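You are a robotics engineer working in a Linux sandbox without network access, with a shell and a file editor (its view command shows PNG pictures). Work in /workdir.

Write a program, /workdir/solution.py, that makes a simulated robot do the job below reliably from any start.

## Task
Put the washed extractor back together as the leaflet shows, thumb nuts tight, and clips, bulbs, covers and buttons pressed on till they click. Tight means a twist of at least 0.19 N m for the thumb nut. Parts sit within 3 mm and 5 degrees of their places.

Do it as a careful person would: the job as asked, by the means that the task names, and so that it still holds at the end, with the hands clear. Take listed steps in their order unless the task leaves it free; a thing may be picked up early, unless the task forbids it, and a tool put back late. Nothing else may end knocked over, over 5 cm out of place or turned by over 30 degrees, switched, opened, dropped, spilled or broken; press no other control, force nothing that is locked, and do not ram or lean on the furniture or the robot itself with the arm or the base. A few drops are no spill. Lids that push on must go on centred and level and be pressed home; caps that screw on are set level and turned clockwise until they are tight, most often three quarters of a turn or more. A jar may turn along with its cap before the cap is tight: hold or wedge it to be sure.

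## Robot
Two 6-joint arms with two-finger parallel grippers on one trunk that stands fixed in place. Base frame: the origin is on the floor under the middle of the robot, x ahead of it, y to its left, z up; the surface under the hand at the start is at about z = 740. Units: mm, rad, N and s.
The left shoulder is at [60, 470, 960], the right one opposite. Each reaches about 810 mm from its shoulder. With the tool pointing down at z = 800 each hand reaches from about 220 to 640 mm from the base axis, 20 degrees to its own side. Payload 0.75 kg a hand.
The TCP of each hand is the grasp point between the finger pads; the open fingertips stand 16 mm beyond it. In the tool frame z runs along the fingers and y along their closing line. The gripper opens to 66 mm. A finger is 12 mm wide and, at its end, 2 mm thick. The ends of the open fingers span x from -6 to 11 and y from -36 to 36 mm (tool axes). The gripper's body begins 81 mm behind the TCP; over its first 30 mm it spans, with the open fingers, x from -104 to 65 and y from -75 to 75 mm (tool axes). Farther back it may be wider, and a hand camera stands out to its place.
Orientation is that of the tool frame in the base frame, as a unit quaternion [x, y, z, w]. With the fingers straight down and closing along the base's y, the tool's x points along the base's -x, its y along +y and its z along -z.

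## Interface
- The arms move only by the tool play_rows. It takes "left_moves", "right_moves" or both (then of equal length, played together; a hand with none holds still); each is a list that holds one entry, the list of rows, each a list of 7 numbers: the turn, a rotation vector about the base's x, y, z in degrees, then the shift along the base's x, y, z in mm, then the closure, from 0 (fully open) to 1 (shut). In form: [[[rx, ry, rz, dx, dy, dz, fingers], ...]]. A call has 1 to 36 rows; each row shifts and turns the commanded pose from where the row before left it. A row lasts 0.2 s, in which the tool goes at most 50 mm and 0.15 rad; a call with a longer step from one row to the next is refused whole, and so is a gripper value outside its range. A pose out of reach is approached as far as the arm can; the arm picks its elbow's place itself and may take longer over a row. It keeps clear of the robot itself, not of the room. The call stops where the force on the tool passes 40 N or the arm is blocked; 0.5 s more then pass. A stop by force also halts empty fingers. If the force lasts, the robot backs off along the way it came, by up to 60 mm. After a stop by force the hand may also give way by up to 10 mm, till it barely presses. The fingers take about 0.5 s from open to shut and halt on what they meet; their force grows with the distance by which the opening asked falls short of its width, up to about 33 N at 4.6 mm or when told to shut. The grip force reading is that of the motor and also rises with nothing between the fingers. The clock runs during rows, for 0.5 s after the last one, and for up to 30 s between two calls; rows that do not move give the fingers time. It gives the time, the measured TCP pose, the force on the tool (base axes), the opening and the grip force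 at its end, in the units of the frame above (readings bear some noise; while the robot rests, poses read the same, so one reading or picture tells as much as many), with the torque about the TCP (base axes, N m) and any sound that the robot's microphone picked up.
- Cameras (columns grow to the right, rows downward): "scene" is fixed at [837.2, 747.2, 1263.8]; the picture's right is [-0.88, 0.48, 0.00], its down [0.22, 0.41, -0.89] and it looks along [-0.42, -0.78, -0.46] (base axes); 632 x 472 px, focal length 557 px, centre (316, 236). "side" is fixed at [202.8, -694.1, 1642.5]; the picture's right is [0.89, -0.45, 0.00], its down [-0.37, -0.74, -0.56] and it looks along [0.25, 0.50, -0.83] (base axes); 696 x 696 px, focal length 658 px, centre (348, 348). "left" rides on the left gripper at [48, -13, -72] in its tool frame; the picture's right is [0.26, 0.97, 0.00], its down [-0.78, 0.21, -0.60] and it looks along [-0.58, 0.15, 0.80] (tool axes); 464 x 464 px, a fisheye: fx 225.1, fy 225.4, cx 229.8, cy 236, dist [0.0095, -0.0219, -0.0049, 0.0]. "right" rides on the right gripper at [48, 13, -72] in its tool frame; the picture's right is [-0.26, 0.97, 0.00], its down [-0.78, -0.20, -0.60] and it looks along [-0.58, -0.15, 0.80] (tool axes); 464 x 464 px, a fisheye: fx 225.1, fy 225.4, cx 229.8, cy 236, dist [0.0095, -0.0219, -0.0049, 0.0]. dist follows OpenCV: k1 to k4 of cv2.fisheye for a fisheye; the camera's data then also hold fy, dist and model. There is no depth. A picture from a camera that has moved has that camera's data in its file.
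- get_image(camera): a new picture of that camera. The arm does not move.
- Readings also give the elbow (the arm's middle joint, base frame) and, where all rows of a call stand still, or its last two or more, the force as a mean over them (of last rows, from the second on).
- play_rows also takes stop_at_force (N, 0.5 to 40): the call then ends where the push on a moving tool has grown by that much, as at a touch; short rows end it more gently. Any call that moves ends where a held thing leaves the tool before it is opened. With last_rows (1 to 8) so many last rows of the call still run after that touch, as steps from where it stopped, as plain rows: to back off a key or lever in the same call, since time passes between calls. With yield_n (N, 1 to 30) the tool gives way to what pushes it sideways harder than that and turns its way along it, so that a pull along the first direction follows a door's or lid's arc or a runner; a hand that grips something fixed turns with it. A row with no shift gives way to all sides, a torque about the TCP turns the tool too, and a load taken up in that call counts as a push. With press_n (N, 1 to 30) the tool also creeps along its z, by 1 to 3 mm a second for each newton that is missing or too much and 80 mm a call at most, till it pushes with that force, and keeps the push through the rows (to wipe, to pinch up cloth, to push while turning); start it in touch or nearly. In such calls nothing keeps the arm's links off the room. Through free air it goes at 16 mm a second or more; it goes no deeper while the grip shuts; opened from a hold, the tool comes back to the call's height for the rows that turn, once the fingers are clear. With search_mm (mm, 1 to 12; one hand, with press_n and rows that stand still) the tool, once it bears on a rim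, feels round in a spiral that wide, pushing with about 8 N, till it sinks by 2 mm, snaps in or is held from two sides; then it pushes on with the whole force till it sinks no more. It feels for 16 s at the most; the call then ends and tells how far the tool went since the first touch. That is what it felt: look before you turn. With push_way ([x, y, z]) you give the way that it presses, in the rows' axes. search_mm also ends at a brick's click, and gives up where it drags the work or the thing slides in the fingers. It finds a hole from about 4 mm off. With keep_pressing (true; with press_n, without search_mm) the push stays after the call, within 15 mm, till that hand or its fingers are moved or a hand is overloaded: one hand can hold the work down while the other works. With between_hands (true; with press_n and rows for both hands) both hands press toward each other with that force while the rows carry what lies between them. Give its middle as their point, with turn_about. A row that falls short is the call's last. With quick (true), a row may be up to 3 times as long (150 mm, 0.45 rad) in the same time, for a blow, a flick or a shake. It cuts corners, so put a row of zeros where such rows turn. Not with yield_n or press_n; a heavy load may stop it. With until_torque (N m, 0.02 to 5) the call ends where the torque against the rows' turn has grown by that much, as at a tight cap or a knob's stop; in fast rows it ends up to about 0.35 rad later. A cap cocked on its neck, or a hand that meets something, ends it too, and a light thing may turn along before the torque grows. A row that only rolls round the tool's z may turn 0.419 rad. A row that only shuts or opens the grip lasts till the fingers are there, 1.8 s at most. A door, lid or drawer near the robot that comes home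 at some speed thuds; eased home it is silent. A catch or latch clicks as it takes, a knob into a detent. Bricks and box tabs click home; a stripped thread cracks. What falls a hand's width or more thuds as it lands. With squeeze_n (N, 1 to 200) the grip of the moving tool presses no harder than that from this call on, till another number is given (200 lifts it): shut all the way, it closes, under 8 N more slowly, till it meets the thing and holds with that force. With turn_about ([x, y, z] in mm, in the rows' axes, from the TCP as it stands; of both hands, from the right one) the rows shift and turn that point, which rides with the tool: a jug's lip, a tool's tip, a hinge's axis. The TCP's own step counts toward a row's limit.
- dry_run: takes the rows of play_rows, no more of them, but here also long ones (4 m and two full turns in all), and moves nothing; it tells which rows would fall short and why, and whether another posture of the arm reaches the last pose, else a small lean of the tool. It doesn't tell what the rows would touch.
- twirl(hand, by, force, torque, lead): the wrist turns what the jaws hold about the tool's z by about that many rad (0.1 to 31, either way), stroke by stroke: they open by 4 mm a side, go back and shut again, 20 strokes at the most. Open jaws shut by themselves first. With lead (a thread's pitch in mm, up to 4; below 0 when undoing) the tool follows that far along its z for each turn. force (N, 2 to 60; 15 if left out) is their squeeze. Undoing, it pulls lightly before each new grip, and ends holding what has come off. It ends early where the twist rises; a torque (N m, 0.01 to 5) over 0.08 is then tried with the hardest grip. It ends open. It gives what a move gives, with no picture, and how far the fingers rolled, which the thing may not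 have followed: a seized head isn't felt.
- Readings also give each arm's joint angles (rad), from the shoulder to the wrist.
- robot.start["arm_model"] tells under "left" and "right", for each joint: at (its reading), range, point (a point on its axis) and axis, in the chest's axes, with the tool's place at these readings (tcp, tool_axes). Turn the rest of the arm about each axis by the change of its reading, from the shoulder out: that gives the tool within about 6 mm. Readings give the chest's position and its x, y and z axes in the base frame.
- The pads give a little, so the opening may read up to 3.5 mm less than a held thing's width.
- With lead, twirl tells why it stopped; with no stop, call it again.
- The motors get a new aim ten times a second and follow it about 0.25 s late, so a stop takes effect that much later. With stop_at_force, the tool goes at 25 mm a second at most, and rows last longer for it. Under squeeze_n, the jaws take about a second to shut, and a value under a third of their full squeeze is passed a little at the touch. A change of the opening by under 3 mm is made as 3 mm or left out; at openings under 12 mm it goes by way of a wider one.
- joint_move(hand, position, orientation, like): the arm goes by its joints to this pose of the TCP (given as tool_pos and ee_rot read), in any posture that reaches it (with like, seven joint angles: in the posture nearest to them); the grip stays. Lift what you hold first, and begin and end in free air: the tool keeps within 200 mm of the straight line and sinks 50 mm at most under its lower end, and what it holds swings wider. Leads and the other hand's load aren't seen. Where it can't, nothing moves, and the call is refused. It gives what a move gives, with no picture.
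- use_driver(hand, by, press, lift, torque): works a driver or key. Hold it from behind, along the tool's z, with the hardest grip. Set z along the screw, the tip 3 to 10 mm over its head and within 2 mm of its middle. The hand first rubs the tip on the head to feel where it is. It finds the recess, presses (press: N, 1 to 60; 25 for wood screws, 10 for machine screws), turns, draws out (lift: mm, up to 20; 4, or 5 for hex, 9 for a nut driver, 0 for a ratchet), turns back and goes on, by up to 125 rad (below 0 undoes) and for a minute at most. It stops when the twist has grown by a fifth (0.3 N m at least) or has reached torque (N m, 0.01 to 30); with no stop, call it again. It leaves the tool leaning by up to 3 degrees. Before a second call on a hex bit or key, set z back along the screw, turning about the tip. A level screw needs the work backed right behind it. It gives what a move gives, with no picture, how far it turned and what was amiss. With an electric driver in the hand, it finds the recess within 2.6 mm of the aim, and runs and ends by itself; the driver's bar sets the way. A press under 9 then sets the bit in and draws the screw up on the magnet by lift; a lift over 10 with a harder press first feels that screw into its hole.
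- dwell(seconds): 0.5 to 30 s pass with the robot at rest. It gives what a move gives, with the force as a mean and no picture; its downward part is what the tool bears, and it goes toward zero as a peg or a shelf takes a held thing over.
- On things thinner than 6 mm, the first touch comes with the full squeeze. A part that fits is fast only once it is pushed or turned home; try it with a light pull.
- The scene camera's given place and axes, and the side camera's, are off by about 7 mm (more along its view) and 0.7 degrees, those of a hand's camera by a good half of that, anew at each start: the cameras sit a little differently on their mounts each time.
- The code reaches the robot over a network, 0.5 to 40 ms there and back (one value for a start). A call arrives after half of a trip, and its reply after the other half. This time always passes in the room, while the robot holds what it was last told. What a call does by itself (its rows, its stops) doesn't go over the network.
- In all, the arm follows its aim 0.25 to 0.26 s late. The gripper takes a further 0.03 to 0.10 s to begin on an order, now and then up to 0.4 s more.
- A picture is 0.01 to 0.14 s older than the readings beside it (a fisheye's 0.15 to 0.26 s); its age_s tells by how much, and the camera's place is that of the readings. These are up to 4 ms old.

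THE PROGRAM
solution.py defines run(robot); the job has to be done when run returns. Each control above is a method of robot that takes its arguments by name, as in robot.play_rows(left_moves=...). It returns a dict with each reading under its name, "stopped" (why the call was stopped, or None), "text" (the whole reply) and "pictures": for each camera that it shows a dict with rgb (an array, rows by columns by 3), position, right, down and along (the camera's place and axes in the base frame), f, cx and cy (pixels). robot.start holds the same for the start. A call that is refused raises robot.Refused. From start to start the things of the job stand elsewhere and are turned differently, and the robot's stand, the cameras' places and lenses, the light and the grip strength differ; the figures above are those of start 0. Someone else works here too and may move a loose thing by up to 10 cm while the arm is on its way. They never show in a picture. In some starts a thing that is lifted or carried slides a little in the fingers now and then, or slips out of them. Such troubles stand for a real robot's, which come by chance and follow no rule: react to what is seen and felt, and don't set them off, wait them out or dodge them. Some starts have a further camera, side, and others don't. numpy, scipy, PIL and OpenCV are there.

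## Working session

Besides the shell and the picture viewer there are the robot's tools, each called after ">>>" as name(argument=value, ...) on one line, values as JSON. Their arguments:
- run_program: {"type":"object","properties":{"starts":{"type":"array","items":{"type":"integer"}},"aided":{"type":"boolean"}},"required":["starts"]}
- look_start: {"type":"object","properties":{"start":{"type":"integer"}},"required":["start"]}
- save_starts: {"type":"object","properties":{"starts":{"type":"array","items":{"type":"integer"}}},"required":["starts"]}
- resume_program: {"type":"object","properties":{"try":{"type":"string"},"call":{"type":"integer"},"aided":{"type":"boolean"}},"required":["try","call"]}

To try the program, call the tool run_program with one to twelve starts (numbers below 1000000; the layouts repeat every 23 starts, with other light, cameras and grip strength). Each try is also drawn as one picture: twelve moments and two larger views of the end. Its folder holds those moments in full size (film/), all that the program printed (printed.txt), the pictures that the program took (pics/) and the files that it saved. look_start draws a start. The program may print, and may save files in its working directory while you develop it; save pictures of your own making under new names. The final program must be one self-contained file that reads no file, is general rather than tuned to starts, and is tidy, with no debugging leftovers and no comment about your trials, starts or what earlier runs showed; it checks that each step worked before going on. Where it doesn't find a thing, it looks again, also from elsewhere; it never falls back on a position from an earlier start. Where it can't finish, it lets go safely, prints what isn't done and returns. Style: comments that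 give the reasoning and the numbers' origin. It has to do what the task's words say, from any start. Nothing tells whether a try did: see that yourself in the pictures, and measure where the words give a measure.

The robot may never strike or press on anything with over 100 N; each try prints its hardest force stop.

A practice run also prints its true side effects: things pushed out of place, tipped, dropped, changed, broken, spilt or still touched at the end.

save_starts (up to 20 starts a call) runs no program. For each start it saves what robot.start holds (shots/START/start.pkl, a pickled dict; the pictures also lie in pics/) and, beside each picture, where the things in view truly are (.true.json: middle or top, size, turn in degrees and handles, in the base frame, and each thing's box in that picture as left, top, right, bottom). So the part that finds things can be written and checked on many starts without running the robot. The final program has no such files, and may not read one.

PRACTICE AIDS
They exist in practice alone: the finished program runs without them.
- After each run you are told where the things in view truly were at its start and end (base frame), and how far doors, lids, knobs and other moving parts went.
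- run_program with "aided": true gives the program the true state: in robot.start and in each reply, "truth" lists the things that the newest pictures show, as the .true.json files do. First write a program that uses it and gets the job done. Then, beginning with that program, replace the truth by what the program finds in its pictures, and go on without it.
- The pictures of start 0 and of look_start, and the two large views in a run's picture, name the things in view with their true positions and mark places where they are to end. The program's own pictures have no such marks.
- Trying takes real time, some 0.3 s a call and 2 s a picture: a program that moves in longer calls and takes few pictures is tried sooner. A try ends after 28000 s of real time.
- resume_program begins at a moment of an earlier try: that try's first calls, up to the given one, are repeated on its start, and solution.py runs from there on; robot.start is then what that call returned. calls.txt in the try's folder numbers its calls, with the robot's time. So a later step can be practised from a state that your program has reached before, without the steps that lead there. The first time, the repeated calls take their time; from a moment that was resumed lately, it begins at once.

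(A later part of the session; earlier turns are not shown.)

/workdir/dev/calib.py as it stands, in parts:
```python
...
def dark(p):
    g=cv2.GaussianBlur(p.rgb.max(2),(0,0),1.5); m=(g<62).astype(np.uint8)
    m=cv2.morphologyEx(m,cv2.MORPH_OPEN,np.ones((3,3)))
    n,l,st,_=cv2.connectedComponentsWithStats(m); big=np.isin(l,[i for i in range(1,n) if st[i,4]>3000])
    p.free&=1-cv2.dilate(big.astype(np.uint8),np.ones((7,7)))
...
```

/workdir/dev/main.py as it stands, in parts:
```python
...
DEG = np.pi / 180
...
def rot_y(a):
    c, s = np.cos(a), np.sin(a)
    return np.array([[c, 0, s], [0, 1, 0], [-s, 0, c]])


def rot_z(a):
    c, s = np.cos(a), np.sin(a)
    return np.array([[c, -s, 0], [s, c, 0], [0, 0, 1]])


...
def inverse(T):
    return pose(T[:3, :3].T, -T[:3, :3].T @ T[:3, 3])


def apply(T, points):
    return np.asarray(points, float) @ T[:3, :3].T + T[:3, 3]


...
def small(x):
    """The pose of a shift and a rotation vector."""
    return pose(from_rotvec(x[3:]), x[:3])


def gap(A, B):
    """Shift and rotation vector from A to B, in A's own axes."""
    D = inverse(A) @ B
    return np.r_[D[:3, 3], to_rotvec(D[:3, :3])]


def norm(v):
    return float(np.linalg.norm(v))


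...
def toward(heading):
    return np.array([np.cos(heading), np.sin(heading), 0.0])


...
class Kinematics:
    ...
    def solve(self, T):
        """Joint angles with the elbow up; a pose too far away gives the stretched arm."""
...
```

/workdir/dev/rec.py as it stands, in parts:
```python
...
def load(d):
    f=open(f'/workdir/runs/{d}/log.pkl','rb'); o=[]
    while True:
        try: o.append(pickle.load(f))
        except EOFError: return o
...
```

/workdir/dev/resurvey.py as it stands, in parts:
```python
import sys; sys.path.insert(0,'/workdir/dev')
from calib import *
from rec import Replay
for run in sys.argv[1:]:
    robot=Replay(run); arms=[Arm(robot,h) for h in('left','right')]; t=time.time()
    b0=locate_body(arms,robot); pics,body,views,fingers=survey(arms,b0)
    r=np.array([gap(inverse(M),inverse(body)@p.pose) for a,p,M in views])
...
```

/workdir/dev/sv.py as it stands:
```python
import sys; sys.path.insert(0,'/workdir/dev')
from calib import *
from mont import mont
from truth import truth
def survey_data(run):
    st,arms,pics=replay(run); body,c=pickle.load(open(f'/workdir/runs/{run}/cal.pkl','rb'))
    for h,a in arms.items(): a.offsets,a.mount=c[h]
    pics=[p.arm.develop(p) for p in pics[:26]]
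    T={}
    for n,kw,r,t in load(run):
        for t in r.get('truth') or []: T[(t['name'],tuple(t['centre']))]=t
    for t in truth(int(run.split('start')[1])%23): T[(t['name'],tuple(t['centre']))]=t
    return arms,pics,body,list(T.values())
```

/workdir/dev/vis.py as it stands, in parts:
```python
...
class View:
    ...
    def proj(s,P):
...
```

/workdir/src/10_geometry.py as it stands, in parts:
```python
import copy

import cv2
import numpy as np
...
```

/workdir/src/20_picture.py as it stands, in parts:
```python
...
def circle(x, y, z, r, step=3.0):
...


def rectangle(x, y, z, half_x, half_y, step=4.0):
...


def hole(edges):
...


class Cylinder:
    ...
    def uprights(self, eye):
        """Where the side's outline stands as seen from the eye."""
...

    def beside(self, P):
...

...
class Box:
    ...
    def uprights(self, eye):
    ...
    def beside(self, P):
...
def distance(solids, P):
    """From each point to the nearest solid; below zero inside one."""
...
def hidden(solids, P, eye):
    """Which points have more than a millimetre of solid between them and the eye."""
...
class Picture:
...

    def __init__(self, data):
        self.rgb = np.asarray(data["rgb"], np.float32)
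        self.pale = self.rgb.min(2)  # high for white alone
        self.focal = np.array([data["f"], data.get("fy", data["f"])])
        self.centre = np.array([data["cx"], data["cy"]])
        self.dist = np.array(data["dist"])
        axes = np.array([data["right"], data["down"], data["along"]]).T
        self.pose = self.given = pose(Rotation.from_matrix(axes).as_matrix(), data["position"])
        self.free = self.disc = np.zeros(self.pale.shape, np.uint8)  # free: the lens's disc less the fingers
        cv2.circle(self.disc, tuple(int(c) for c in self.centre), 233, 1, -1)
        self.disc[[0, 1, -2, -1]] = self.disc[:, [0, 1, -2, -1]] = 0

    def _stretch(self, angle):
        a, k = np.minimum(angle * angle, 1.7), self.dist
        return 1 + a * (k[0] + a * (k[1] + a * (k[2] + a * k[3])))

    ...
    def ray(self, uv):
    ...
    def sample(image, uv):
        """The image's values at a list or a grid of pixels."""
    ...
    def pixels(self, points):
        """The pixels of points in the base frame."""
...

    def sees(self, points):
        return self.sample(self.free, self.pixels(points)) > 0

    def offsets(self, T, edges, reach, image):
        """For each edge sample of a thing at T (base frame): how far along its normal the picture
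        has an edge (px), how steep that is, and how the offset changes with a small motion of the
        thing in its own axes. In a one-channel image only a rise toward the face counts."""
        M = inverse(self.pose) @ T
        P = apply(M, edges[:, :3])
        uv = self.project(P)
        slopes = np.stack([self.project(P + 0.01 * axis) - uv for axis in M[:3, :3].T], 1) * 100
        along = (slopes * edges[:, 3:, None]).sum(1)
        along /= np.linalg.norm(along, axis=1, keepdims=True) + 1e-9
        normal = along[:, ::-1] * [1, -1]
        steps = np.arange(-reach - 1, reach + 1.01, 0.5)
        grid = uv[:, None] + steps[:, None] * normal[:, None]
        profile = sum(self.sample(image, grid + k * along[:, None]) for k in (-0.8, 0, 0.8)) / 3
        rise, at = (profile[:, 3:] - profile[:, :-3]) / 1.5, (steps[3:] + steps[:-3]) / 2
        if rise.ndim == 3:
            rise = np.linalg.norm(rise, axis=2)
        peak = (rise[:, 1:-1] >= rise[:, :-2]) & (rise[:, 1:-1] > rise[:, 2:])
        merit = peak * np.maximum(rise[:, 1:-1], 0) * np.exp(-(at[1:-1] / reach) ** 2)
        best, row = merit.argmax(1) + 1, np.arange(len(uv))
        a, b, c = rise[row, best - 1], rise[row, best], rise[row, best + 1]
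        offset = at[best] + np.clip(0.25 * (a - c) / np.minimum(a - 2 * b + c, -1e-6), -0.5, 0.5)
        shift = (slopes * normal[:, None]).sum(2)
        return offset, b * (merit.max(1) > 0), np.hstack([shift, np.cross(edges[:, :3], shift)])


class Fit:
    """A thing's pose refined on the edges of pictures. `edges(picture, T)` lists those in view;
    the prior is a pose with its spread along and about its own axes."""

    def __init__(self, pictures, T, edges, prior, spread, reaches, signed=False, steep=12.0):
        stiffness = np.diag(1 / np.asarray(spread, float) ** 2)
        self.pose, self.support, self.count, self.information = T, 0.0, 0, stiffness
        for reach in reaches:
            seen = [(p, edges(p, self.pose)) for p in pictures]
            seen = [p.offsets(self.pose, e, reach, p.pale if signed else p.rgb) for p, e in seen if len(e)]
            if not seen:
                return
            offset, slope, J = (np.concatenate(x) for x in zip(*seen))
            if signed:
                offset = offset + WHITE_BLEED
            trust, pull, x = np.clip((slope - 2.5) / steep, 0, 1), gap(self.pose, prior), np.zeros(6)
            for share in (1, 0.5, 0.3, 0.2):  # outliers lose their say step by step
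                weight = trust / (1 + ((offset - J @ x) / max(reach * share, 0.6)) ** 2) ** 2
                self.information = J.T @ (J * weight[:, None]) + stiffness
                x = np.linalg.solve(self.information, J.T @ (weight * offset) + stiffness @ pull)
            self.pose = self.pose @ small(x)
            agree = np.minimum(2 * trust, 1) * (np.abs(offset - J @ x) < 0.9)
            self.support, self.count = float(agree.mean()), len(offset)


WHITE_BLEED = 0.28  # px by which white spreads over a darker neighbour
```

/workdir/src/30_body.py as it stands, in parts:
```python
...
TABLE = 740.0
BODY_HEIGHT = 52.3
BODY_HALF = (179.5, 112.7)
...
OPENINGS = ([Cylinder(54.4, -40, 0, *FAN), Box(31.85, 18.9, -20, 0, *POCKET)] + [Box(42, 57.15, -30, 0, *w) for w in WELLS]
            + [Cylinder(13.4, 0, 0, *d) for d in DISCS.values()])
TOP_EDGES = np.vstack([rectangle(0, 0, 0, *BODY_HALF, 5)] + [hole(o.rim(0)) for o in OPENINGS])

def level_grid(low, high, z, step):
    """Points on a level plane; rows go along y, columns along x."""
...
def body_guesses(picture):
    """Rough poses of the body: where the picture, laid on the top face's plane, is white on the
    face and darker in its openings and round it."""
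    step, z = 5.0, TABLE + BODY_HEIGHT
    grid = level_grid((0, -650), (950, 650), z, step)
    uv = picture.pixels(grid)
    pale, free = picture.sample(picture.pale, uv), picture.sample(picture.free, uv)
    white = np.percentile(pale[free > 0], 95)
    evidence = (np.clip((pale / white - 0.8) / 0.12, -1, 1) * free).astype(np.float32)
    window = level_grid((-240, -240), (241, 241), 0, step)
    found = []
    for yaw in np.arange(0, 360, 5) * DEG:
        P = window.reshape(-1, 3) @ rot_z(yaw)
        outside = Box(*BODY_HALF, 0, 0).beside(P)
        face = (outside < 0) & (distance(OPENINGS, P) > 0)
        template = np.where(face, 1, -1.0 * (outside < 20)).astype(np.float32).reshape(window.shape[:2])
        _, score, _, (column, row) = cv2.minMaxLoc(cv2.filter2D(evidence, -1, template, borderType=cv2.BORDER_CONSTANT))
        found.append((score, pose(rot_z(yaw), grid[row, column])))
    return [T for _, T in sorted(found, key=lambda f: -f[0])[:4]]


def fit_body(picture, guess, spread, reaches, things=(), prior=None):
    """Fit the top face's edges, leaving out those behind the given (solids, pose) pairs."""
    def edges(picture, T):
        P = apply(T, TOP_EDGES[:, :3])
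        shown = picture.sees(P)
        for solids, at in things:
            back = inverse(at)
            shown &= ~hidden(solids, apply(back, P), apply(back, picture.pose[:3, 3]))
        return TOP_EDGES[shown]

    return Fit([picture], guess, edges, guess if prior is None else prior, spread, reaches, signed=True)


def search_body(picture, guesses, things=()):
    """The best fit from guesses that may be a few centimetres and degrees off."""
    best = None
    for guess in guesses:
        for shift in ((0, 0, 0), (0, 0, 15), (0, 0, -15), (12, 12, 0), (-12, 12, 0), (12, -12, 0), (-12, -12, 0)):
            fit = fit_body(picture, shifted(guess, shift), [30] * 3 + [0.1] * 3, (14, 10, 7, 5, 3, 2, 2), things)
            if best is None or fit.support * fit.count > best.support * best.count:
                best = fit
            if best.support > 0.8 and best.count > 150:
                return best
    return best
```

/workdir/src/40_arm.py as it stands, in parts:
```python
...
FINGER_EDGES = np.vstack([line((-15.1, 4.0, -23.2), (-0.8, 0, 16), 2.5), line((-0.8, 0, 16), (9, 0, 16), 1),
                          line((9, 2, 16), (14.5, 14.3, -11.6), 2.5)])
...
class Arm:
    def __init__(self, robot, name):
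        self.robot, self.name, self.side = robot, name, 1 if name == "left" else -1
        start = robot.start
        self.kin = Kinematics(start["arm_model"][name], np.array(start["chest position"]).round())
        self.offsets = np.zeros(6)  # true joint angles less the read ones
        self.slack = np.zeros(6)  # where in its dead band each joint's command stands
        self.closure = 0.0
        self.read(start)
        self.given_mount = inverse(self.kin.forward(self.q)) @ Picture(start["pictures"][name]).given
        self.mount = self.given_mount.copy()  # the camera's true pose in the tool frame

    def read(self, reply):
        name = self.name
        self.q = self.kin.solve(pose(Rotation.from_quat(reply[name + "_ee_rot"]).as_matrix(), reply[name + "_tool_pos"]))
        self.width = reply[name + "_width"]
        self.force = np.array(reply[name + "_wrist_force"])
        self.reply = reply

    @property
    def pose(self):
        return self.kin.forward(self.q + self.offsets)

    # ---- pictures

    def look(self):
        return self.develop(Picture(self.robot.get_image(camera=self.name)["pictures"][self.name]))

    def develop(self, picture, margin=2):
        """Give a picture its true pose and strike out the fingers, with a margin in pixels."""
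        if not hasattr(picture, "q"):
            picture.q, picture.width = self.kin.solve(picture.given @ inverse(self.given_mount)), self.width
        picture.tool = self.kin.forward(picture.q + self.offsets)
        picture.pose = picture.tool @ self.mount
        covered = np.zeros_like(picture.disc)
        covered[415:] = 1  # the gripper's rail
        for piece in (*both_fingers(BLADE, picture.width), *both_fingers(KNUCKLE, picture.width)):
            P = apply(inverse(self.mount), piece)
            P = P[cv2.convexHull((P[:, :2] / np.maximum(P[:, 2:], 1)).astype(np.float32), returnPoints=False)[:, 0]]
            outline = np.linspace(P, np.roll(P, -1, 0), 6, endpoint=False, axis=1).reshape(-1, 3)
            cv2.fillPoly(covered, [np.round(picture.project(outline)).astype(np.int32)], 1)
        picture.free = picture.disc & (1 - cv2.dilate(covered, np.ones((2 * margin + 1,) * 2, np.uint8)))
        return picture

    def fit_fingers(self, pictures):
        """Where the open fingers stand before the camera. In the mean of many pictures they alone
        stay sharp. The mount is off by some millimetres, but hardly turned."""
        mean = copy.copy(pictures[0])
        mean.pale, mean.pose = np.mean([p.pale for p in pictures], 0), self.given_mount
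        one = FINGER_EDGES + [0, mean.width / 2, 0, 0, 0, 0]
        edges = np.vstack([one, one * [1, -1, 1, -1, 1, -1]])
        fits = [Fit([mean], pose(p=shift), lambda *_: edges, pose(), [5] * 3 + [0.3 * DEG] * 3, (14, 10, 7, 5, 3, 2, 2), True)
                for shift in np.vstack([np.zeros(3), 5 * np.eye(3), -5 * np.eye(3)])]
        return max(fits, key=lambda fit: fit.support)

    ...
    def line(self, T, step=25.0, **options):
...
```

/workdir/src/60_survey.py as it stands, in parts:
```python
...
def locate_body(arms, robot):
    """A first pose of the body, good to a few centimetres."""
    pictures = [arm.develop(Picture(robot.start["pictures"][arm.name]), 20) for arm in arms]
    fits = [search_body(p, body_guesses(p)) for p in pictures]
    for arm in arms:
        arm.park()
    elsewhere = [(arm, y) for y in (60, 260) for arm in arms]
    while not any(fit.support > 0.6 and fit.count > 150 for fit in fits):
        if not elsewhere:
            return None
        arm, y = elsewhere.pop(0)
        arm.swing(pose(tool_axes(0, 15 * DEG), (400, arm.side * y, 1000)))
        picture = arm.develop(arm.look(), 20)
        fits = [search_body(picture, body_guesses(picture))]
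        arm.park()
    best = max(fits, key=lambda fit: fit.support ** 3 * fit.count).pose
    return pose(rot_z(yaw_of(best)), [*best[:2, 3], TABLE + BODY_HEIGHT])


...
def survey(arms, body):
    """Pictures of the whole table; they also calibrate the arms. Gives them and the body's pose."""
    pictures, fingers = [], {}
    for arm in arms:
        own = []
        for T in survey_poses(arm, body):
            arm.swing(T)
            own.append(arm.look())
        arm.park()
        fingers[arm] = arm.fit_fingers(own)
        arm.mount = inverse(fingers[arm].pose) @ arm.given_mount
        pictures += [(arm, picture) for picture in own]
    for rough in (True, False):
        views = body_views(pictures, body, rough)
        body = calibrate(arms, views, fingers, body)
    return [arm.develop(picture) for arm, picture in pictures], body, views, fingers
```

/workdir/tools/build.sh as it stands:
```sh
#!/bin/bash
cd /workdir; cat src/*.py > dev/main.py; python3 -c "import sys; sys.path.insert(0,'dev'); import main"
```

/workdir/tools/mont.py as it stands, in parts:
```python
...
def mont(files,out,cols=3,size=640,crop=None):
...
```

```bash
cd /workdir
python3 - <<'E'
s=open('/workdir/src/20_picture.py').read()
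a=s.index("    def sees(self"); b=s.index("    def offsets(self")
s=s[:a]+'''    def sees(self, points, things=()):
        """Which points lie clear of the fingers and of the things, each its solids and its pose."""
        shown = self.sample(self.free, self.pixels(points)) > 0
        for solids, T in things:
            back = inverse(T)
            shown &= ~hidden(solids, apply(back, points), apply(back, self.pose[:3, 3]))
        return shown

    def tinted(self, tone):
        return self.rgb @ np.array(tone, np.float32)

'''+s[b:]
a=s.index("class Fit:")
s=s[:a]+'''class Fit:
    """A thing's pose refined on the edges of a picture, looked for within so many pixels, round
    after round. `edges(T)` gives those in view, as pairs of samples and the image that shows them.
    The prior is a pose and its spread along and about the given axes."""

    def __init__(self, picture, T, edges, reaches, prior, spread, axes=np.eye(3), bleed=0.0):
        own = np.kron(np.eye(2), axes.T @ T[:3, :3]) / np.array(spread)[:, None]
        stiffness = own.T @ own
        self.pose, self.support, self.count, self.information = T, 0.0, 0, stiffness
        for reach in reaches:
            seen = [picture.offsets(self.pose, samples, reach, image) for samples, image in edges(self.pose) if len(samples)]
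            if not seen:
                return
            offset, slope, J = (np.concatenate(x) for x in zip(*seen))
            offset = offset + bleed
            trust, pull, x = np.clip((slope - 2.5) / 10, 0, 1), gap(self.pose, prior), np.zeros(6)  # grain stays under 2.5
            for share in (1, 0.5, 0.3, 0.2):  # outliers lose their say step by step
                weight = 2 * trust / (1 + ((offset - J @ x) / max(reach * share, 0.6)) ** 2) ** 2
                self.information = J.T @ (J * weight[:, None]) + stiffness
                x = np.linalg.solve(self.information, J.T @ (weight * offset) + stiffness @ pull)
            self.pose = self.pose @ small(x)
            agree = np.minimum(4 * trust, 1) * (np.abs(offset - J @ x) < 0.9)
            self.support, self.count = float(agree.mean()), len(offset)


'''
s=s.replace('''    def __init__(self, data):
        self.rgb = np.asarray(data["rgb"], np.float32)
        self.pale = self.rgb.min(2)  # high for white alone
''','''    def __init__(self, data):
        self.raw = np.asarray(data["rgb"], np.uint8)
        self.cast = np.ones(3, np.float32)
''').replace("np.zeros(self.pale.shape, np.uint8)","np.zeros(self.raw.shape[:2], np.uint8)").replace('''    def _stretch(''','''    @property
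    def rgb(self):
        return self.raw / self.cast

    def pale(self):
        """High for white alone."""
        return np.minimum.reduce(cv2.split(self.raw)).astype(np.float32)

    def _stretch(''',1)
open('/workdir/src/20_picture.py','w').write(s)

s=open('/workdir/src/30_body.py').read()
s=s.replace("picture.sample(picture.pale, uv)","picture.sample(picture.pale(), uv)")
a=s.index("def fit_body"); b=s.index("def search_body")
s=s[:a]+'''def fit_body(picture, guess, spread, reaches, things=()):
    """Fit the top face's edges. White spreads over a darker neighbour by about 0.28 px."""
    pale = picture.pale()
    return Fit(picture, guess, lambda T: [(TOP_EDGES[picture.sees(apply(T, TOP_EDGES[:, :3]), things)], pale)],
               reaches, guess, spread, bleed=0.28)


def colour_cast(pictures, body):
    """The colour that the white top face takes on, where it isn't overexposed."""
    spots = level_grid((-170, -105), (170, 105), 0, 8).reshape(-1, 3)
    spots = apply(body, spots[distance(OPENINGS, spots) > 6])
    seen = np.vstack([p.sample(p.raw, p.pixels(spots[p.sees(spots)])) for p in pictures]).astype(np.float32)
    seen = seen[(seen.max(1) < 250) & (seen.min(1) > 120)]
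    return np.median(seen / seen.mean(1, keepdims=True), 0) if len(seen) > 20 else np.ones(3, np.float32)


'''+s[b:]
s=s.replace("TOP_EDGES = ","BODY = [Box(*BODY_HALF, -BODY_HEIGHT, 0)]\nTOP_EDGES = ").replace("outside = Box(*BODY_HALF, 0, 0).beside(P)","outside = BODY[0].beside(P)")
open('/workdir/src/30_body.py','w').write(s)

s=open('/workdir/src/40_arm.py').read()
a=s.index("        mean = copy.copy"); b=s.index("        return max(fits")
s=s[:a]+'''        view, mean = copy.copy(pictures[0]), np.mean([p.pale() for p in pictures], 0)
        view.pose = self.given_mount
        one = FINGER_EDGES + [0, view.width / 2, 0, 0, 0, 0]
        edges = [(np.vstack([one, one * [1, -1, 1, -1, 1, -1]]), mean)]
        fits = [Fit(view, pose(p=shift), lambda T: edges, (14, 10, 7, 5, 3, 2, 2), pose(), [5] * 3 + [0.2 * DEG] * 3)
                for shift in np.vstack([np.zeros(3), 5 * np.eye(3), -5 * np.eye(3)])]
'''+s[b:]
s=s.replace("        picture.pose = picture.tool @ self.mount\n","        picture.pose, picture.cast = picture.tool @ self.mount, self.cast\n").replace("        self.closure = 0.0\n","        self.closure = 0.0\n        self.cast = np.ones(3, np.float32)\n",1)
open('/workdir/src/40_arm.py','w').write(s)
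s=open('/workdir/src/60_survey.py').read()
s=s.replace("    return [arm.develop(picture) for arm, picture in pictures], body","    for arm in arms:\n        arm.cast = colour_cast([picture for owner, picture, _ in views if owner is arm], body)\n    return [arm.develop(picture) for arm, picture in pictures], body")
open('/workdir/src/60_survey.py','w').write(s)
E
cat > src/35_parts.py <<'E'
# ----------------------------------------------------------------------------------------------
# The loose parts. Sizes are measured in the hand cameras' pictures; a part's origin is the middle
# of its foot.
# ----------------------------------------------------------------------------------------------

TRAY_FLOOR = 4.0
NO_EDGES = np.zeros((0, 6))
# Tones: mixes of red, green and blue in which a part is lighter than what lies round it. Those
# that sum to zero are blind to shadows.
YELLOWISH, REDDISH, GREENISH, BLUISH = (1, 0, -1), (1, -1, 0), (-0.5, 1, -0.5), (0, -1, 1)
DARK, LIGHT = (-0.33, -0.33, -0.33), (1, 0, 0)


class Kind:
    """solids: its shape; marks: edges on its upper side; face: points where it has its colour
    (red, green and blue in shares of 300); contrast: its tone against the table or a tray, in
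    log units; period: the turn after which it looks the same, 0 if it is round."""

    def __init__(self, name, solids, marks, face, colour, tone, contrast, period=0.0, plain=()):
        self.name, self.solids, self.marks, self.face = name, [*solids, *plain], marks, face[:, :3]
        self.colour, self.tone, self.contrast, self.period = np.array(colour), tone, contrast, period
        self.toned = solids  # the plain solids have another colour
        self.rims = np.vstack([s.rim(z) for s in self.solids for z in (s.low, s.high)])
        self.height, self.radius = self.rims[:, 2].max(), np.hypot(*self.rims[:, :2].T).max()

    def edges(self, picture, things=(), toned=True):
        """For a Fit: the outline in the part's tone, and the marks and plain solids in colour."""
        rgb, tone = picture.rgb, picture.tinted(self.tone)

        def in_view(T):
            eye = apply(inverse(T), picture.pose[:3, 3])
            E = np.vstack([self.rims] + [line((*u, s.low), (*u, s.high), 2) for s in self.solids for u in s.uprights(eye)])
            E = E[picture.sees(apply(T, E[:, :3]), things) & ~hidden(self.solids, E[:, :3], eye)]
            across = np.cross(eye - E[:, :3], E[:, 3:])
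            across /= np.linalg.norm(across, axis=1, keepdims=True) + 1e-9
            left, right = (hidden(self.solids, 2 * (E[:, :3] + s * across) - eye, eye) for s in (1, -1))
            E = np.where(right[:, None], hole(E), E)[left != right]
            own = (distance(self.toned, E[:, :3]) < 0.1) & toned
            marks = self.marks[picture.sees(apply(T, self.marks[:, :3]), things)]
            return [(E[own], tone), (np.vstack([E[~own], marks]), rgb)]

        return in_view

    def likeness(self, picture, T, things=()):
        """From 0 to 1: how well the colour fits."""
        spots = apply(T, self.face)
        spots = spots[picture.sees(spots, things)]
        if len(spots) < 3:
            return 0.0
        colour = np.median(picture.sample(picture.raw, picture.pixels(spots)), 0) / picture.cast + 1e-3
        allowed = 7 + 0.15 * norm(self.colour - 100)
        return float(np.exp(-0.5 * (norm(300 * colour / colour.sum() - self.colour) / allowed) ** 2))


def button(name, colour, tone, contrast):
    return Kind(name + " button", [Cylinder(10, 0, 18)], NO_EDGES, circle(0, 0, 18, 4), colour, tone, contrast)


EARS = [(0, -65), (0, 65)]
IMPELLER = Kind("impeller", [Cylinder(50, 0, 28)], np.vstack([circle(0, 0, 28, 41, 5), circle(0, 0, 18, 11), circle(0, 0, 18, 3.2)]),
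                circle(0, 0, 28, 45), (63, 93, 143), BLUISH, 0.3)
GUARD = Kind("guard", [Cylinder(57, 0, 3), Cylinder(10, 3, 20)] + [Cylinder(11, 0, 3, *e) for e in EARS],
             np.vstack([circle(0, 0, 20, 10)] + [circle(*e, 3, 3.4) for e in EARS]), circle(0, 0, 20, 5), (101, 100, 99), REDDISH, 0.12, np.pi)
CHARCOAL = Kind("charcoal filter", [Box(34, 55, 0, 8), Box(4, 18, 8, 23)], NO_EDGES, rectangle(0, 0, 8, 22, 42), (97, 98, 105), DARK, 0.7, np.pi)
GREASE = Kind("grease filter", [Box(40, 55, 0, 5), Box(4, 18, 5, 22)], NO_EDGES, rectangle(0, 0, 5, 26, 42), (97, 99, 104), REDDISH, 0.14, np.pi)
CUP = Kind("grease cup", [Box(29.7, 16.7, 0, 32)], NO_EDGES, rectangle(0, 0, 30, 28, 15), (152, 100, 48), YELLOWISH, 0.7, np.pi)
NUT = Kind("thumb nut", [Cylinder(12.3, 0, 15)], circle(0, 0, 15, 3), circle(0, 0, 15, 7.5), (134, 112, 54), YELLOWISH, 0.6)
CLIP = Kind("clip", [Cylinder(14.5, 0, 2.5), Cylinder(7.8, 2.5, 19)], NO_EDGES, circle(0, 0, 19, 4), (97, 98, 105), DARK, 0.6)
BULB = Kind("bulb", [Cylinder(8, 9, 27.5)], NO_EDGES, np.vstack([circle(0, 0, z, 3) for z in (15, 21)]), (122, 112, 66), YELLOWISH, 0.4,
            plain=[Cylinder(5.7, 0, 9)])
COVER = Kind("lamp cover", [Cylinder(21.5, 0, 35)], circle(0, 0, 35, 21.5), circle(0, 0, 35, 12), (96, 100, 104), LIGHT, 0.25)
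BUTTONS = {"red": button("red", (182, 61, 57), REDDISH, 0.7), "green": button("green", (82, 141, 77), GREENISH, 0.35),
           "yellow": button("yellow", (145, 123, 33), YELLOWISH, 0.9)}
COUNTS = {IMPELLER: 1, GUARD: 1, CHARCOAL: 2, GREASE: 2, CUP: 1, NUT: 3, CLIP: 2, BULB: 2, COVER: 2, **{b: 1 for b in BUTTONS.values()}}


class Sighting:
    def __init__(self, kind, T, merit):
        self.kind, self.pose, self.merit = kind, T, merit

    @property
    def middle(self):
        return apply(self.pose, (0, 0, self.kind.height / 2))


def lying(kind, middle, yaw, floor):
    """A round part on its side, its top toward yaw; its x points down."""
    R = rot_z(yaw) @ rot_y(np.pi / 2)
    return pose(R, np.array([*middle[:2], floor + kind.radius]) - R[:, 2] * kind.height / 2)


def floor_under(picture, middle, radius):
    """The trays are teal; the table is grey."""
    ring = circle(middle[0], middle[1], TABLE, radius + 4)[:, :3]
    colour = picture.sample(picture.raw, picture.pixels(ring[picture.sees(ring)])) / picture.cast
    return TABLE + TRAY_FLOOR * (len(colour) > 0 and np.mean(colour[:, 1] > 1.11 * colour[:, 0]) > 0.4)


def blobs(picture, kind, around, span, things):
    """Places and turns at which a band just inside the part's footprint is lighter in its tone
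    than a band just outside, on the level plane through its widest solid."""
    step, widest = float(np.clip(kind.radius / 12, 2, 3)), kind.solids[0]
    z = TABLE + 2 + (kind.radius if kind is BULB else (widest.low + widest.high) / 2)
    grid = level_grid(around[:2] - span - kind.radius, around[:2] + span + kind.radius, z, step)
    tone = np.log(picture.sample(picture.raw, picture.pixels(grid)) / picture.cast + 15) @ np.array(kind.tone, np.float32)
    free = picture.sees(grid.reshape(-1, 3), things).reshape(tone.shape).astype(np.float32)
    half = step * np.ceil((kind.radius + 9) / step)
    window = level_grid((-half, -half), (half + 1, half + 1), 0, step)
    best, turn = np.zeros_like(tone), np.zeros_like(tone)
    for yaw in np.arange(0, kind.period + 1e-3, 9 * DEG)[:20]:
        off = np.min([s.beside(window.reshape(-1, 3) @ rot_z(yaw)) for s in kind.solids], 0).reshape(window.shape[:2])
        means = []
        for band in ((off < -1) & (off > -7), (off > 3) & (off < 9)):
            total, share = (cv2.filter2D(a, -1, (band / band.sum()).astype(np.float32), borderType=cv2.BORDER_CONSTANT) for a in (tone * free, free))
            means.append(np.where(share > 0.5, total / np.maximum(share, 0.5), np.nan))
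        score = np.nan_to_num(means[0] - means[1]) / kind.contrast
        best, turn = np.maximum(best, score), np.where(score > best, yaw, turn)
    peaks = np.argwhere((best > 0.45) & (best == cv2.dilate(best, np.ones((9, 9)))))
    return [(grid[i, j], turn[i, j]) for i, j in sorted(peaks, key=lambda ij: -best[tuple(ij)])[:6]]


def fit_resting(picture, kind, guess, things, reaches=(7, 4, 3, 2, 2)):
    """Fit a part that rests on a level surface, whose height is known to a millimetre or two."""
    spins = kind.period > 0 or abs(guess[2, 2]) < 0.5
    spread = [10, 10, 1.2, 0.3 * DEG, 0.3 * DEG, (20 if spins else 0.1) * DEG]
    fit = Fit(picture, guess, kind.edges(picture, things), reaches, guess, spread)
    rim = apply(fit.pose, kind.rims[:, :3])
    return Sighting(kind, fit.pose, fit.support * kind.likeness(picture, fit.pose, things) * min(1, 1.3 * picture.sees(rim, things).mean()))


def detect(picture, kind, around, span, things):
    """The parts of a kind that the picture shows within a span of a place, each with a merit."""
    out = []
    for middle, yaw in blobs(picture, kind, around, span, things):
        floor = floor_under(picture, middle, kind.radius)
        if kind is BULB:  # it lies on its side, and the blob is its glass alone
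            guesses = [lying(kind, middle - 4 * toward(a), a, floor) for a in np.arange(0, 360, 30) * DEG]
        else:
            guesses = [pose(rot_z(yaw), [*middle[:2], floor])]
        guesses = [T for T in guesses if kind.likeness(picture, T, things) > 0.05]
        if len(guesses) > 1:
            guesses = [max((fit_resting(picture, kind, T, things, (4, 2)) for T in guesses), key=lambda s: s.merit).pose]
        out += [fit_resting(picture, kind, T, things) for T in guesses]
    return [s for s in out if s.merit > 0.25]


E
tools/build.sh; sed -i 's/    pics=\[p.arm.develop(p) for p in pics\[:26\]\]/    pics=[p.arm.develop(p) for p in pics[:32]]\n    for a in arms.values(): a.cast=colour_cast([p for p in pics if p.arm is a][4:9],body)\n    pics=[p.arm.develop(p) for p in pics]/' dev/sv.py
cat > /tmp/a.py <<'E'
import sys; sys.path.insert(0,'/workdir/dev')
from sv import *
cv2.setNumThreads(1)
for s in map(int,sys.argv[1:]):
    arms,pics,body,T=survey_data(f'007_start{s}'); t=time.time(); out=[]
    for i,p in enumerate(pics):
        d=p.pose[:3,:3]@p.ray(np.array([232,140.])); c=p.pose[:3,3]+d*(TABLE-p.pose[2,3])/d[2]
        for k in COUNTS:
            for x in detect(p,k,c,230,[(BODY,body)]): out.append((k.name,i,x.pose,x.merit,x.middle,p.pose[:3,3]))
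    print(s,len(out),time.time()-t); pickle.dump((out,T,body),open(f'/tmp/det{s}.pkl','wb'))
E
python3 /tmp/a.py 0
```

```text
Traceback (most recent call last):
  File "/tmp/a.py", line 9, in <module>
    for x in detect(p,k,c,230,[(BODY,body)]): out.append((k.name,i,x.pose,x.merit,x.middle,p.pose[:3,3]))
             ~~~~~~^^^^^^^^^^^^^^^^^^^^^^^^^
  File "/workdir/dev/main.py", line 608, in detect
    for middle, yaw in blobs(picture, kind, around, span, things):
                       ~~~~~^^^^^^^^^^^^^^^^^^^^^^^^^^^^^^^^^^^^^
  File "/workdir/dev/main.py", line 580, in blobs
    free = picture.sees(grid.reshape(-1, 3), things).reshape(tone.shape).astype(np.float32)
           ~~~~~~~~~~~~^^^^^^^^^^^^^^^^^^^^^^^^^^^^^
  File "/workdir/dev/main.py", line 338, in sees
    shown = self.sample(self.free, self.pixels(points)) > 0
            ~~~~~~~~~~~^^^^^^^^^^^^^^^^^^^^^^^^^^^^^^^^
  File "/workdir/dev/main.py", line 329, in sample
    return Picture.sample(image, uv[None])[0] if len(uv) else image[0, :0]
           ~~~~~~~~~~~~~~^^^^^^^^^^^^^^^^^
  File "/workdir/dev/main.py", line 330, in sample
    return cv2.remap(image, uv.astype(np.float32), None, cv2.INTER_LINEAR)
           ~~~~~~~~~^^^^^^^^^^^^^^^^^^^^^^^^^^^^^^^^^^^^^^^^^^^^^^^^^^^^^^
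cv2.error: OpenCV(4.12.0) /io/opencv/modules/imgproc/src/imgwarp.cpp:1713: error: (-215:Assertion failed) dst.cols < SHRT_MAX && dst.rows < SHRT_MAX && src.cols < SHRT_MAX && src.rows < SHRT_MAX in function 'remap'
```

```bash
cd /workdir; python3 - <<'E'
s=open('/workdir/src/35_parts.py').read()
a=s.index("def blobs("); b=s.index("def fit_resting")
s=s[:a]+'''class PlanView:
    """A picture laid on a level plane a little over the table, in logs of its colours."""
    STEP = 2.5

    def __init__(self, picture, height, around, span, things):
        self.grid = level_grid(around[:2] - span, around[:2] + span, TABLE + height, self.STEP)
        uv = picture.pixels(self.grid)
        self.logs = np.log(picture.sample(picture.raw, uv) / picture.cast + 15)
        self.free = picture.sample(picture.free, uv).astype(np.float32)
        for solids, T in things:
            back = inverse(T)
            self.free.flat[hidden(solids, apply(back, self.grid.reshape(-1, 3)), apply(back, picture.pose[:3, 3]))] = 0

    def blobs(self, kind):
        """Places and turns at which a band just inside the part's footprint is lighter in the
        part's tone than a band just outside."""
        skip = 2 if kind.radius > 40 else 1
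        tone, free = (self.logs @ np.array(kind.tone, np.float32))[::skip, ::skip], self.free[::skip, ::skip].copy()
        best, turn = np.zeros_like(tone), np.zeros_like(tone)
        for yaw, bands in footprints(kind, skip * self.STEP):
            means = []
            for band in bands:
                total, share = (cv2.filter2D(a, -1, band, borderType=cv2.BORDER_CONSTANT) for a in (tone * free, free))
                means.append(np.where(share > 0.5, total / np.maximum(share, 0.5), np.nan))
            score = np.nan_to_num(means[0] - means[1]) / kind.contrast
            best, turn = np.maximum(best, score), np.where(score > best, yaw, turn)
        peaks = np.argwhere((best > 0.45) & (best == cv2.dilate(best, np.ones((9, 9)))))
        return [(self.grid[skip * i, skip * j], turn[i, j]) for i, j in sorted(peaks, key=lambda ij: -best[tuple(ij)])[:6]]


@functools.cache
def footprints(kind, step):
    half, out = step * np.ceil((kind.radius + 9) / step), []
    window = level_grid((-half, -half), (half + 1, half + 1), 0, step)
    for yaw in np.arange(0, kind.period + 1e-3, 10 * DEG)[:18]:
        off = np.min([s.beside(window.reshape(-1, 3) @ rot_z(yaw)) for s in kind.solids], 0).reshape(window.shape[:2])
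        out.append((yaw, [(band / band.sum()).astype(np.float32) for band in ((off < -1) & (off > -7), (off > 3) & (off < 9))]))
    return out


'''+s[b:]
a=s.index("def detect(")
s=s[:a]+'''def detect(picture, kinds, around, span, things):
    """The parts of these kinds that the picture shows within a span of a place, each with a merit."""
    out, plans = [], {}
    for kind in kinds:
        height = 5 if kind.solids[0].high < 10 else 18 if kind.solids[0].high >= 28 else 10
        if height not in plans:
            plans[height] = PlanView(picture, height, around, span, things)
        for middle, yaw in plans[height].blobs(kind):
            floor = floor_under(picture, middle, kind.radius)
            if kind is BULB:  # it lies on its side, and the blob is its glass alone
                guesses = [lying(kind, middle - 4 * toward(a), a, floor) for a in np.arange(0, 360, 30) * DEG]
            else:
                guesses = [pose(rot_z(yaw), [*middle[:2], floor])]
            guesses = [T for T in guesses if kind.likeness(picture, T, things) > 0.1]
            if len(guesses) > 1:
                guesses = [max((fit_resting(picture, kind, T, things, (3, 2)) for T in guesses), key=lambda s: s.merit).pose]
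            out += [fit_resting(picture, kind, T, things) for T in guesses]
    return [s for s in out if s.merit > 0.25]


'''
s=s.replace("rgb, tone = picture.rgb, picture.tinted(self.tone)\n\n        def in_view","def in_view").replace("return [(E[own], tone), (np.vstack([E[~own], marks]), rgb)]","return [(E[own], self.tone), (np.vstack([E[~own], marks]), None)]")
open('/workdir/src/35_parts.py','w').write(s)
s=open('/workdir/src/20_picture.py').read()
s=s.replace('''    @property
    def rgb(self):
        return self.raw / self.cast

''','').replace('''    def tinted(self, tone):
        return self.rgb @ np.array(tone, np.float32)

''','')
s=s.replace("def offsets(self, T, edges, reach, image):","def offsets(self, T, edges, reach, tone):").replace('''In a one-channel image only a rise toward the face counts."""''','''With a tone (a mix of the colours, or an image) only a rise of it
        toward the face counts, without one any change of colour."""''')
s=s.replace('''        profile = sum(self.sample(image, grid + k * along[:, None]) for k in (-0.8, 0, 0.8)) / 3
''','''        image = tone if isinstance(tone, np.ndarray) else self.raw
        profile = sum(self.sample(image, grid + k * along[:, None]).astype(np.float32) for k in (-0.8, 0, 0.8)) / 3
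        if isinstance(tone, tuple):
            profile = profile @ (tone / self.cast)
''').replace("picture.offsets(self.pose, samples, reach, image) for samples, image in","picture.offsets(self.pose, samples, reach, tone) for samples, tone in").replace("and the image that shows them","and the tone that shows them")
open('/workdir/src/20_picture.py','w').write(s)
s=open('/workdir/src/10_geometry.py').read()
open('/workdir/src/10_geometry.py','w').write(s.replace("import copy\n","import copy\nimport functools\n"))
E
sed -i 's/p.rgb.max(2)/p.raw.max(2)/' dev/calib.py; tools/build.sh; cat > dev/det.py <<'E'
import sys; sys.path.insert(0,'/workdir/dev')
from sv import *
cv2.setNumThreads(1)
for s in map(int,sys.argv[1:]):
    arms,pics,body,T=survey_data(f'007_start{s}'); t=time.time(); out=[]
    for i,p in enumerate(pics):
        d=p.pose[:3,:3]@p.ray(np.array([232,140.])); c=p.pose[:3,3]+d*(TABLE-p.pose[2,3])/d[2]
        for x in detect(p,COUNTS,c,270,[(BODY,body)]): out.append((x.kind.name,i,x.pose,x.merit,x.middle,p.pose[:3,3]))
    print(s,len(out),round(time.time()-t),end='; '); pickle.dump((out,T,body),open(f'/tmp/det{s}.pkl','wb'))
E
python3 dev/det.py 0 1 2 3 4 5 & python3 dev/det.py 6 7 8 9 10 11; wait
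cat > /tmp/e.py <<'E'
import sys,pickle,numpy as np
from collections import defaultdict
N={'impeller':'fan impeller','guard':'fan guard','clip':'filter clip','bulb':'plug-in bulb'}
tp=defaultdict(list); fp=defaultdict(list); per=defaultdict(list)
for s in range(12):
    out,T,body=pickle.load(open(f'/tmp/det{s}.pkl','rb')); got=defaultdict(list)
    for k,i,P,m,mid,cam in out:
        near=min(T,key=lambda t:np.hypot(*(mid[:2]-t['centre'][:2]))); d=np.hypot(*(mid[:2]-near['centre'][:2]))
        if d<13 and near['name'].startswith(N.get(k,k)): tp[k].append(m); got[id(near)].append(m)
        else: fp[k].append((round(m,2),s,i,near['name'][:9] if d<20 else tuple(mid[:2].round().astype(int).tolist())))
    for t in T:
        if 'extr' not in t['name']: per[t['name']].append((round(max(got[id(t)],default=0),2),len(got[id(t)]),s,t['centre'][:2]))
print()
for k in per: print(k,np.percentile([x[0] for x in per[k]],[10,50]).round(2),sorted(per[k])[:3])
for k in fp:
    if 'button' not in k: print('FP',k,len(fp[k]),sorted(fp[k],key=lambda x:-x[0])[:6])
E
python3 /tmp/e.py
```

```text
6 215 15; 7 221 15; 8 239 15; 9 231 15; 10 239 17; 11 195 15; 0 202 15; 1 224 15; 2 223 16; 3 176 15; 4 219 16; 5 210 16; 
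fan impeller [0.92 0.96] [(0.91, 2, 3, [352.0, 300.0]), (0.92, 2, 8, [440.0, 350.0]), (0.92, 3, 5, [360.0, 294.0])]
fan guard [0.69 0.78] [(0.66, 2, 5, [432.0, -505.0]), (0.69, 2, 2, [437.0, -422.0]), (0.71, 2, 10, [438.0, -450.0])]
charcoal filter [0.82 0.9 ] [(0.74, 5, 8, [570.0, 350.0]), (0.79, 5, 7, [570.0, 200.0]), (0.82, 4, 6, [570.0, 400.0])]
grease filter [0.76 0.82] [(0.73, 4, 9, [620.0, 135.0]), (0.73, 6, 7, [570.0, 85.0]), (0.75, 7, 8, [570.0, 235.0])]
grease cup [0.42 0.54] [(0.27, 1, 3, [462.0, 310.0]), (np.float64(0.41), 1, 8, [519.0, 465.0]), (0.47, 3, 11, [478.0, 603.0])]
thumb nut [0.72 0.77] [(0.68, 3, 9, [585.0, -630.0]), (0.69, 3, 5, [498.0, -425.0]), (0.71, 5, 11, [458.0, -228.0])]
filter clip [0.94 0.98] [(0.89, 3, 2, [503.0, -571.0]), (0.9, 3, 0, [268.0, -407.0]), (0.94, 4, 3, [470.0, 152.0])]
plug-in bulb [0.62 0.82] [(0, 0, 7, [724.0, 275.0]), (0.53, 1, 11, [490.0, 455.0]), (0.61, 2, 0, [516.0, 370.0])]
lamp cover [0.86 0.96] [(0, 0, 6, [444.0, 432.0]), (0.85, 2, 3, [474.0, 404.0]), (0.9, 2, 4, [337.0, 252.0])]
yellow button cap [0.99 0.99] [(0.99, 7, 7, [415.0, 110.0])]
FP charcoal filter 323 [(np.float64(0.85), 9, 25, 'charcoal '), (np.float64(0.77), 1, 11, (542, 401)), (0.76, 9, 15, 'charcoal '), (np.float64(0.73), 0, 8, (202, 47)), (np.float64(0.72), 7, 10, (536, 203)), (0.71, 4, 1, (577, 381))]
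FP grease filter 318 [(np.float64(0.83), 0, 17, 'charcoal '), (np.float64(0.78), 7, 17, 'charcoal '), (np.float64(0.75), 9, 17, 'charcoal '), (0.72, 3, 17, 'charcoal '), (0.69, 0, 5, 'grease fi'), (0.68, 5, 15, 'charcoal ')]
FP clip 346 [(0.59, 7, 25, (527, -485)), (0.56, 3, 24, (529, -364)), (0.56, 7, 24, (525, -482)), (0.53, 6, 24, (559, -313)), (0.53, 11, 11, (521, 473)), (0.52, 2, 10, (578, 330))]
FP bulb 146 [(0.85, 7, 10, 'plug-in b'), (0.78, 9, 17, 'plug-in b'), (np.float64(0.77), 0, 7, (391, -455)), (0.76, 7, 11, (703, 280)), (0.72, 6, 10, 'plug-in b'), (0.71, 0, 7, (477, -461))]
FP thumb nut 27 [(np.float64(0.51), 4, 7, 'thumb nut'), (np.float64(0.49), 9, 14, 'thumb nut'), (np.float64(0.4), 9, 5, (470, 162)), (np.float64(0.39), 4, 5, (414, 308)), (0.39, 10, 5, (491, 304)), (0.35, 0, 4, 'grease cu')]
FP lamp cover 351 [(1.0, 9, 15, (361, -156)), (0.99, 11, 15, (349, -188)), (0.97, 4, 15, (337, -225)), (0.97, 10, 19, (331, -199)), (0.94, 0, 21, (319, -277)), (0.94, 10, 15, (332, -198))]
FP guard 47 [(np.float64(0.4), 6, 19, (463, -362)), (np.float64(0.37), 6, 3, (343, -169)), (np.float64(0.34), 1, 18, (691, -158)), (np.float64(0.34), 4, 15, (510, -335)), (0.33, 1, 15, 'grease fi'), (0.33, 6, 19, (571, -355))]
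FP grease cup 3 [(np.float64(0.39), 9, 12, (597, 412)), (np.float64(0.36), 7, 0, (488, 333)), (0.31, 10, 4, 'grease cu')]
FP impeller 1 [(0.27, 9, 6, 'fan impel')]
```

```bash
cd /workdir; cat > /tmp/a.py <<'E'
import sys; sys.path.insert(0,'/workdir/dev')
from sv import *
import vis
v=vis.load('start0/pics/000_side.png'); uv=np.array([(392,245),(563,378),(685,217),(463,80)])
def corners(x): return apply(pose(rot_z(x[2])@rot_y(x[3]),[x[0],x[1],740]),[(0,x[4],0),(0,-x[4],0),(0,-x[4],x[5]),(0,x[4],x[5])])
o=least_squares(lambda x:(v.proj(apply(inverse(v.T),corners(x)))-uv).ravel(),[700,-150,0,.3,200,300]); print(o.x,o.x[2:4]/DEG,o.fun)
ims=[]
for s in(0,5,8,9):
    arms,pics,body,T=survey_data(f'007_start{s}')
    for i in (9,22): ims.append(pics[i].raw[::-1,::-1,::-1].copy())
mont(ims,'v/m1.png',4,400)
E
python3 /tmp/a.py
```

```text
[ 708.09 -162.96    0.26    0.46  199.86  307.74] [14.96 26.14] [ 0.09 -1.75  1.05  2.56 -1.23 -1.84  0.35  1.15]
```

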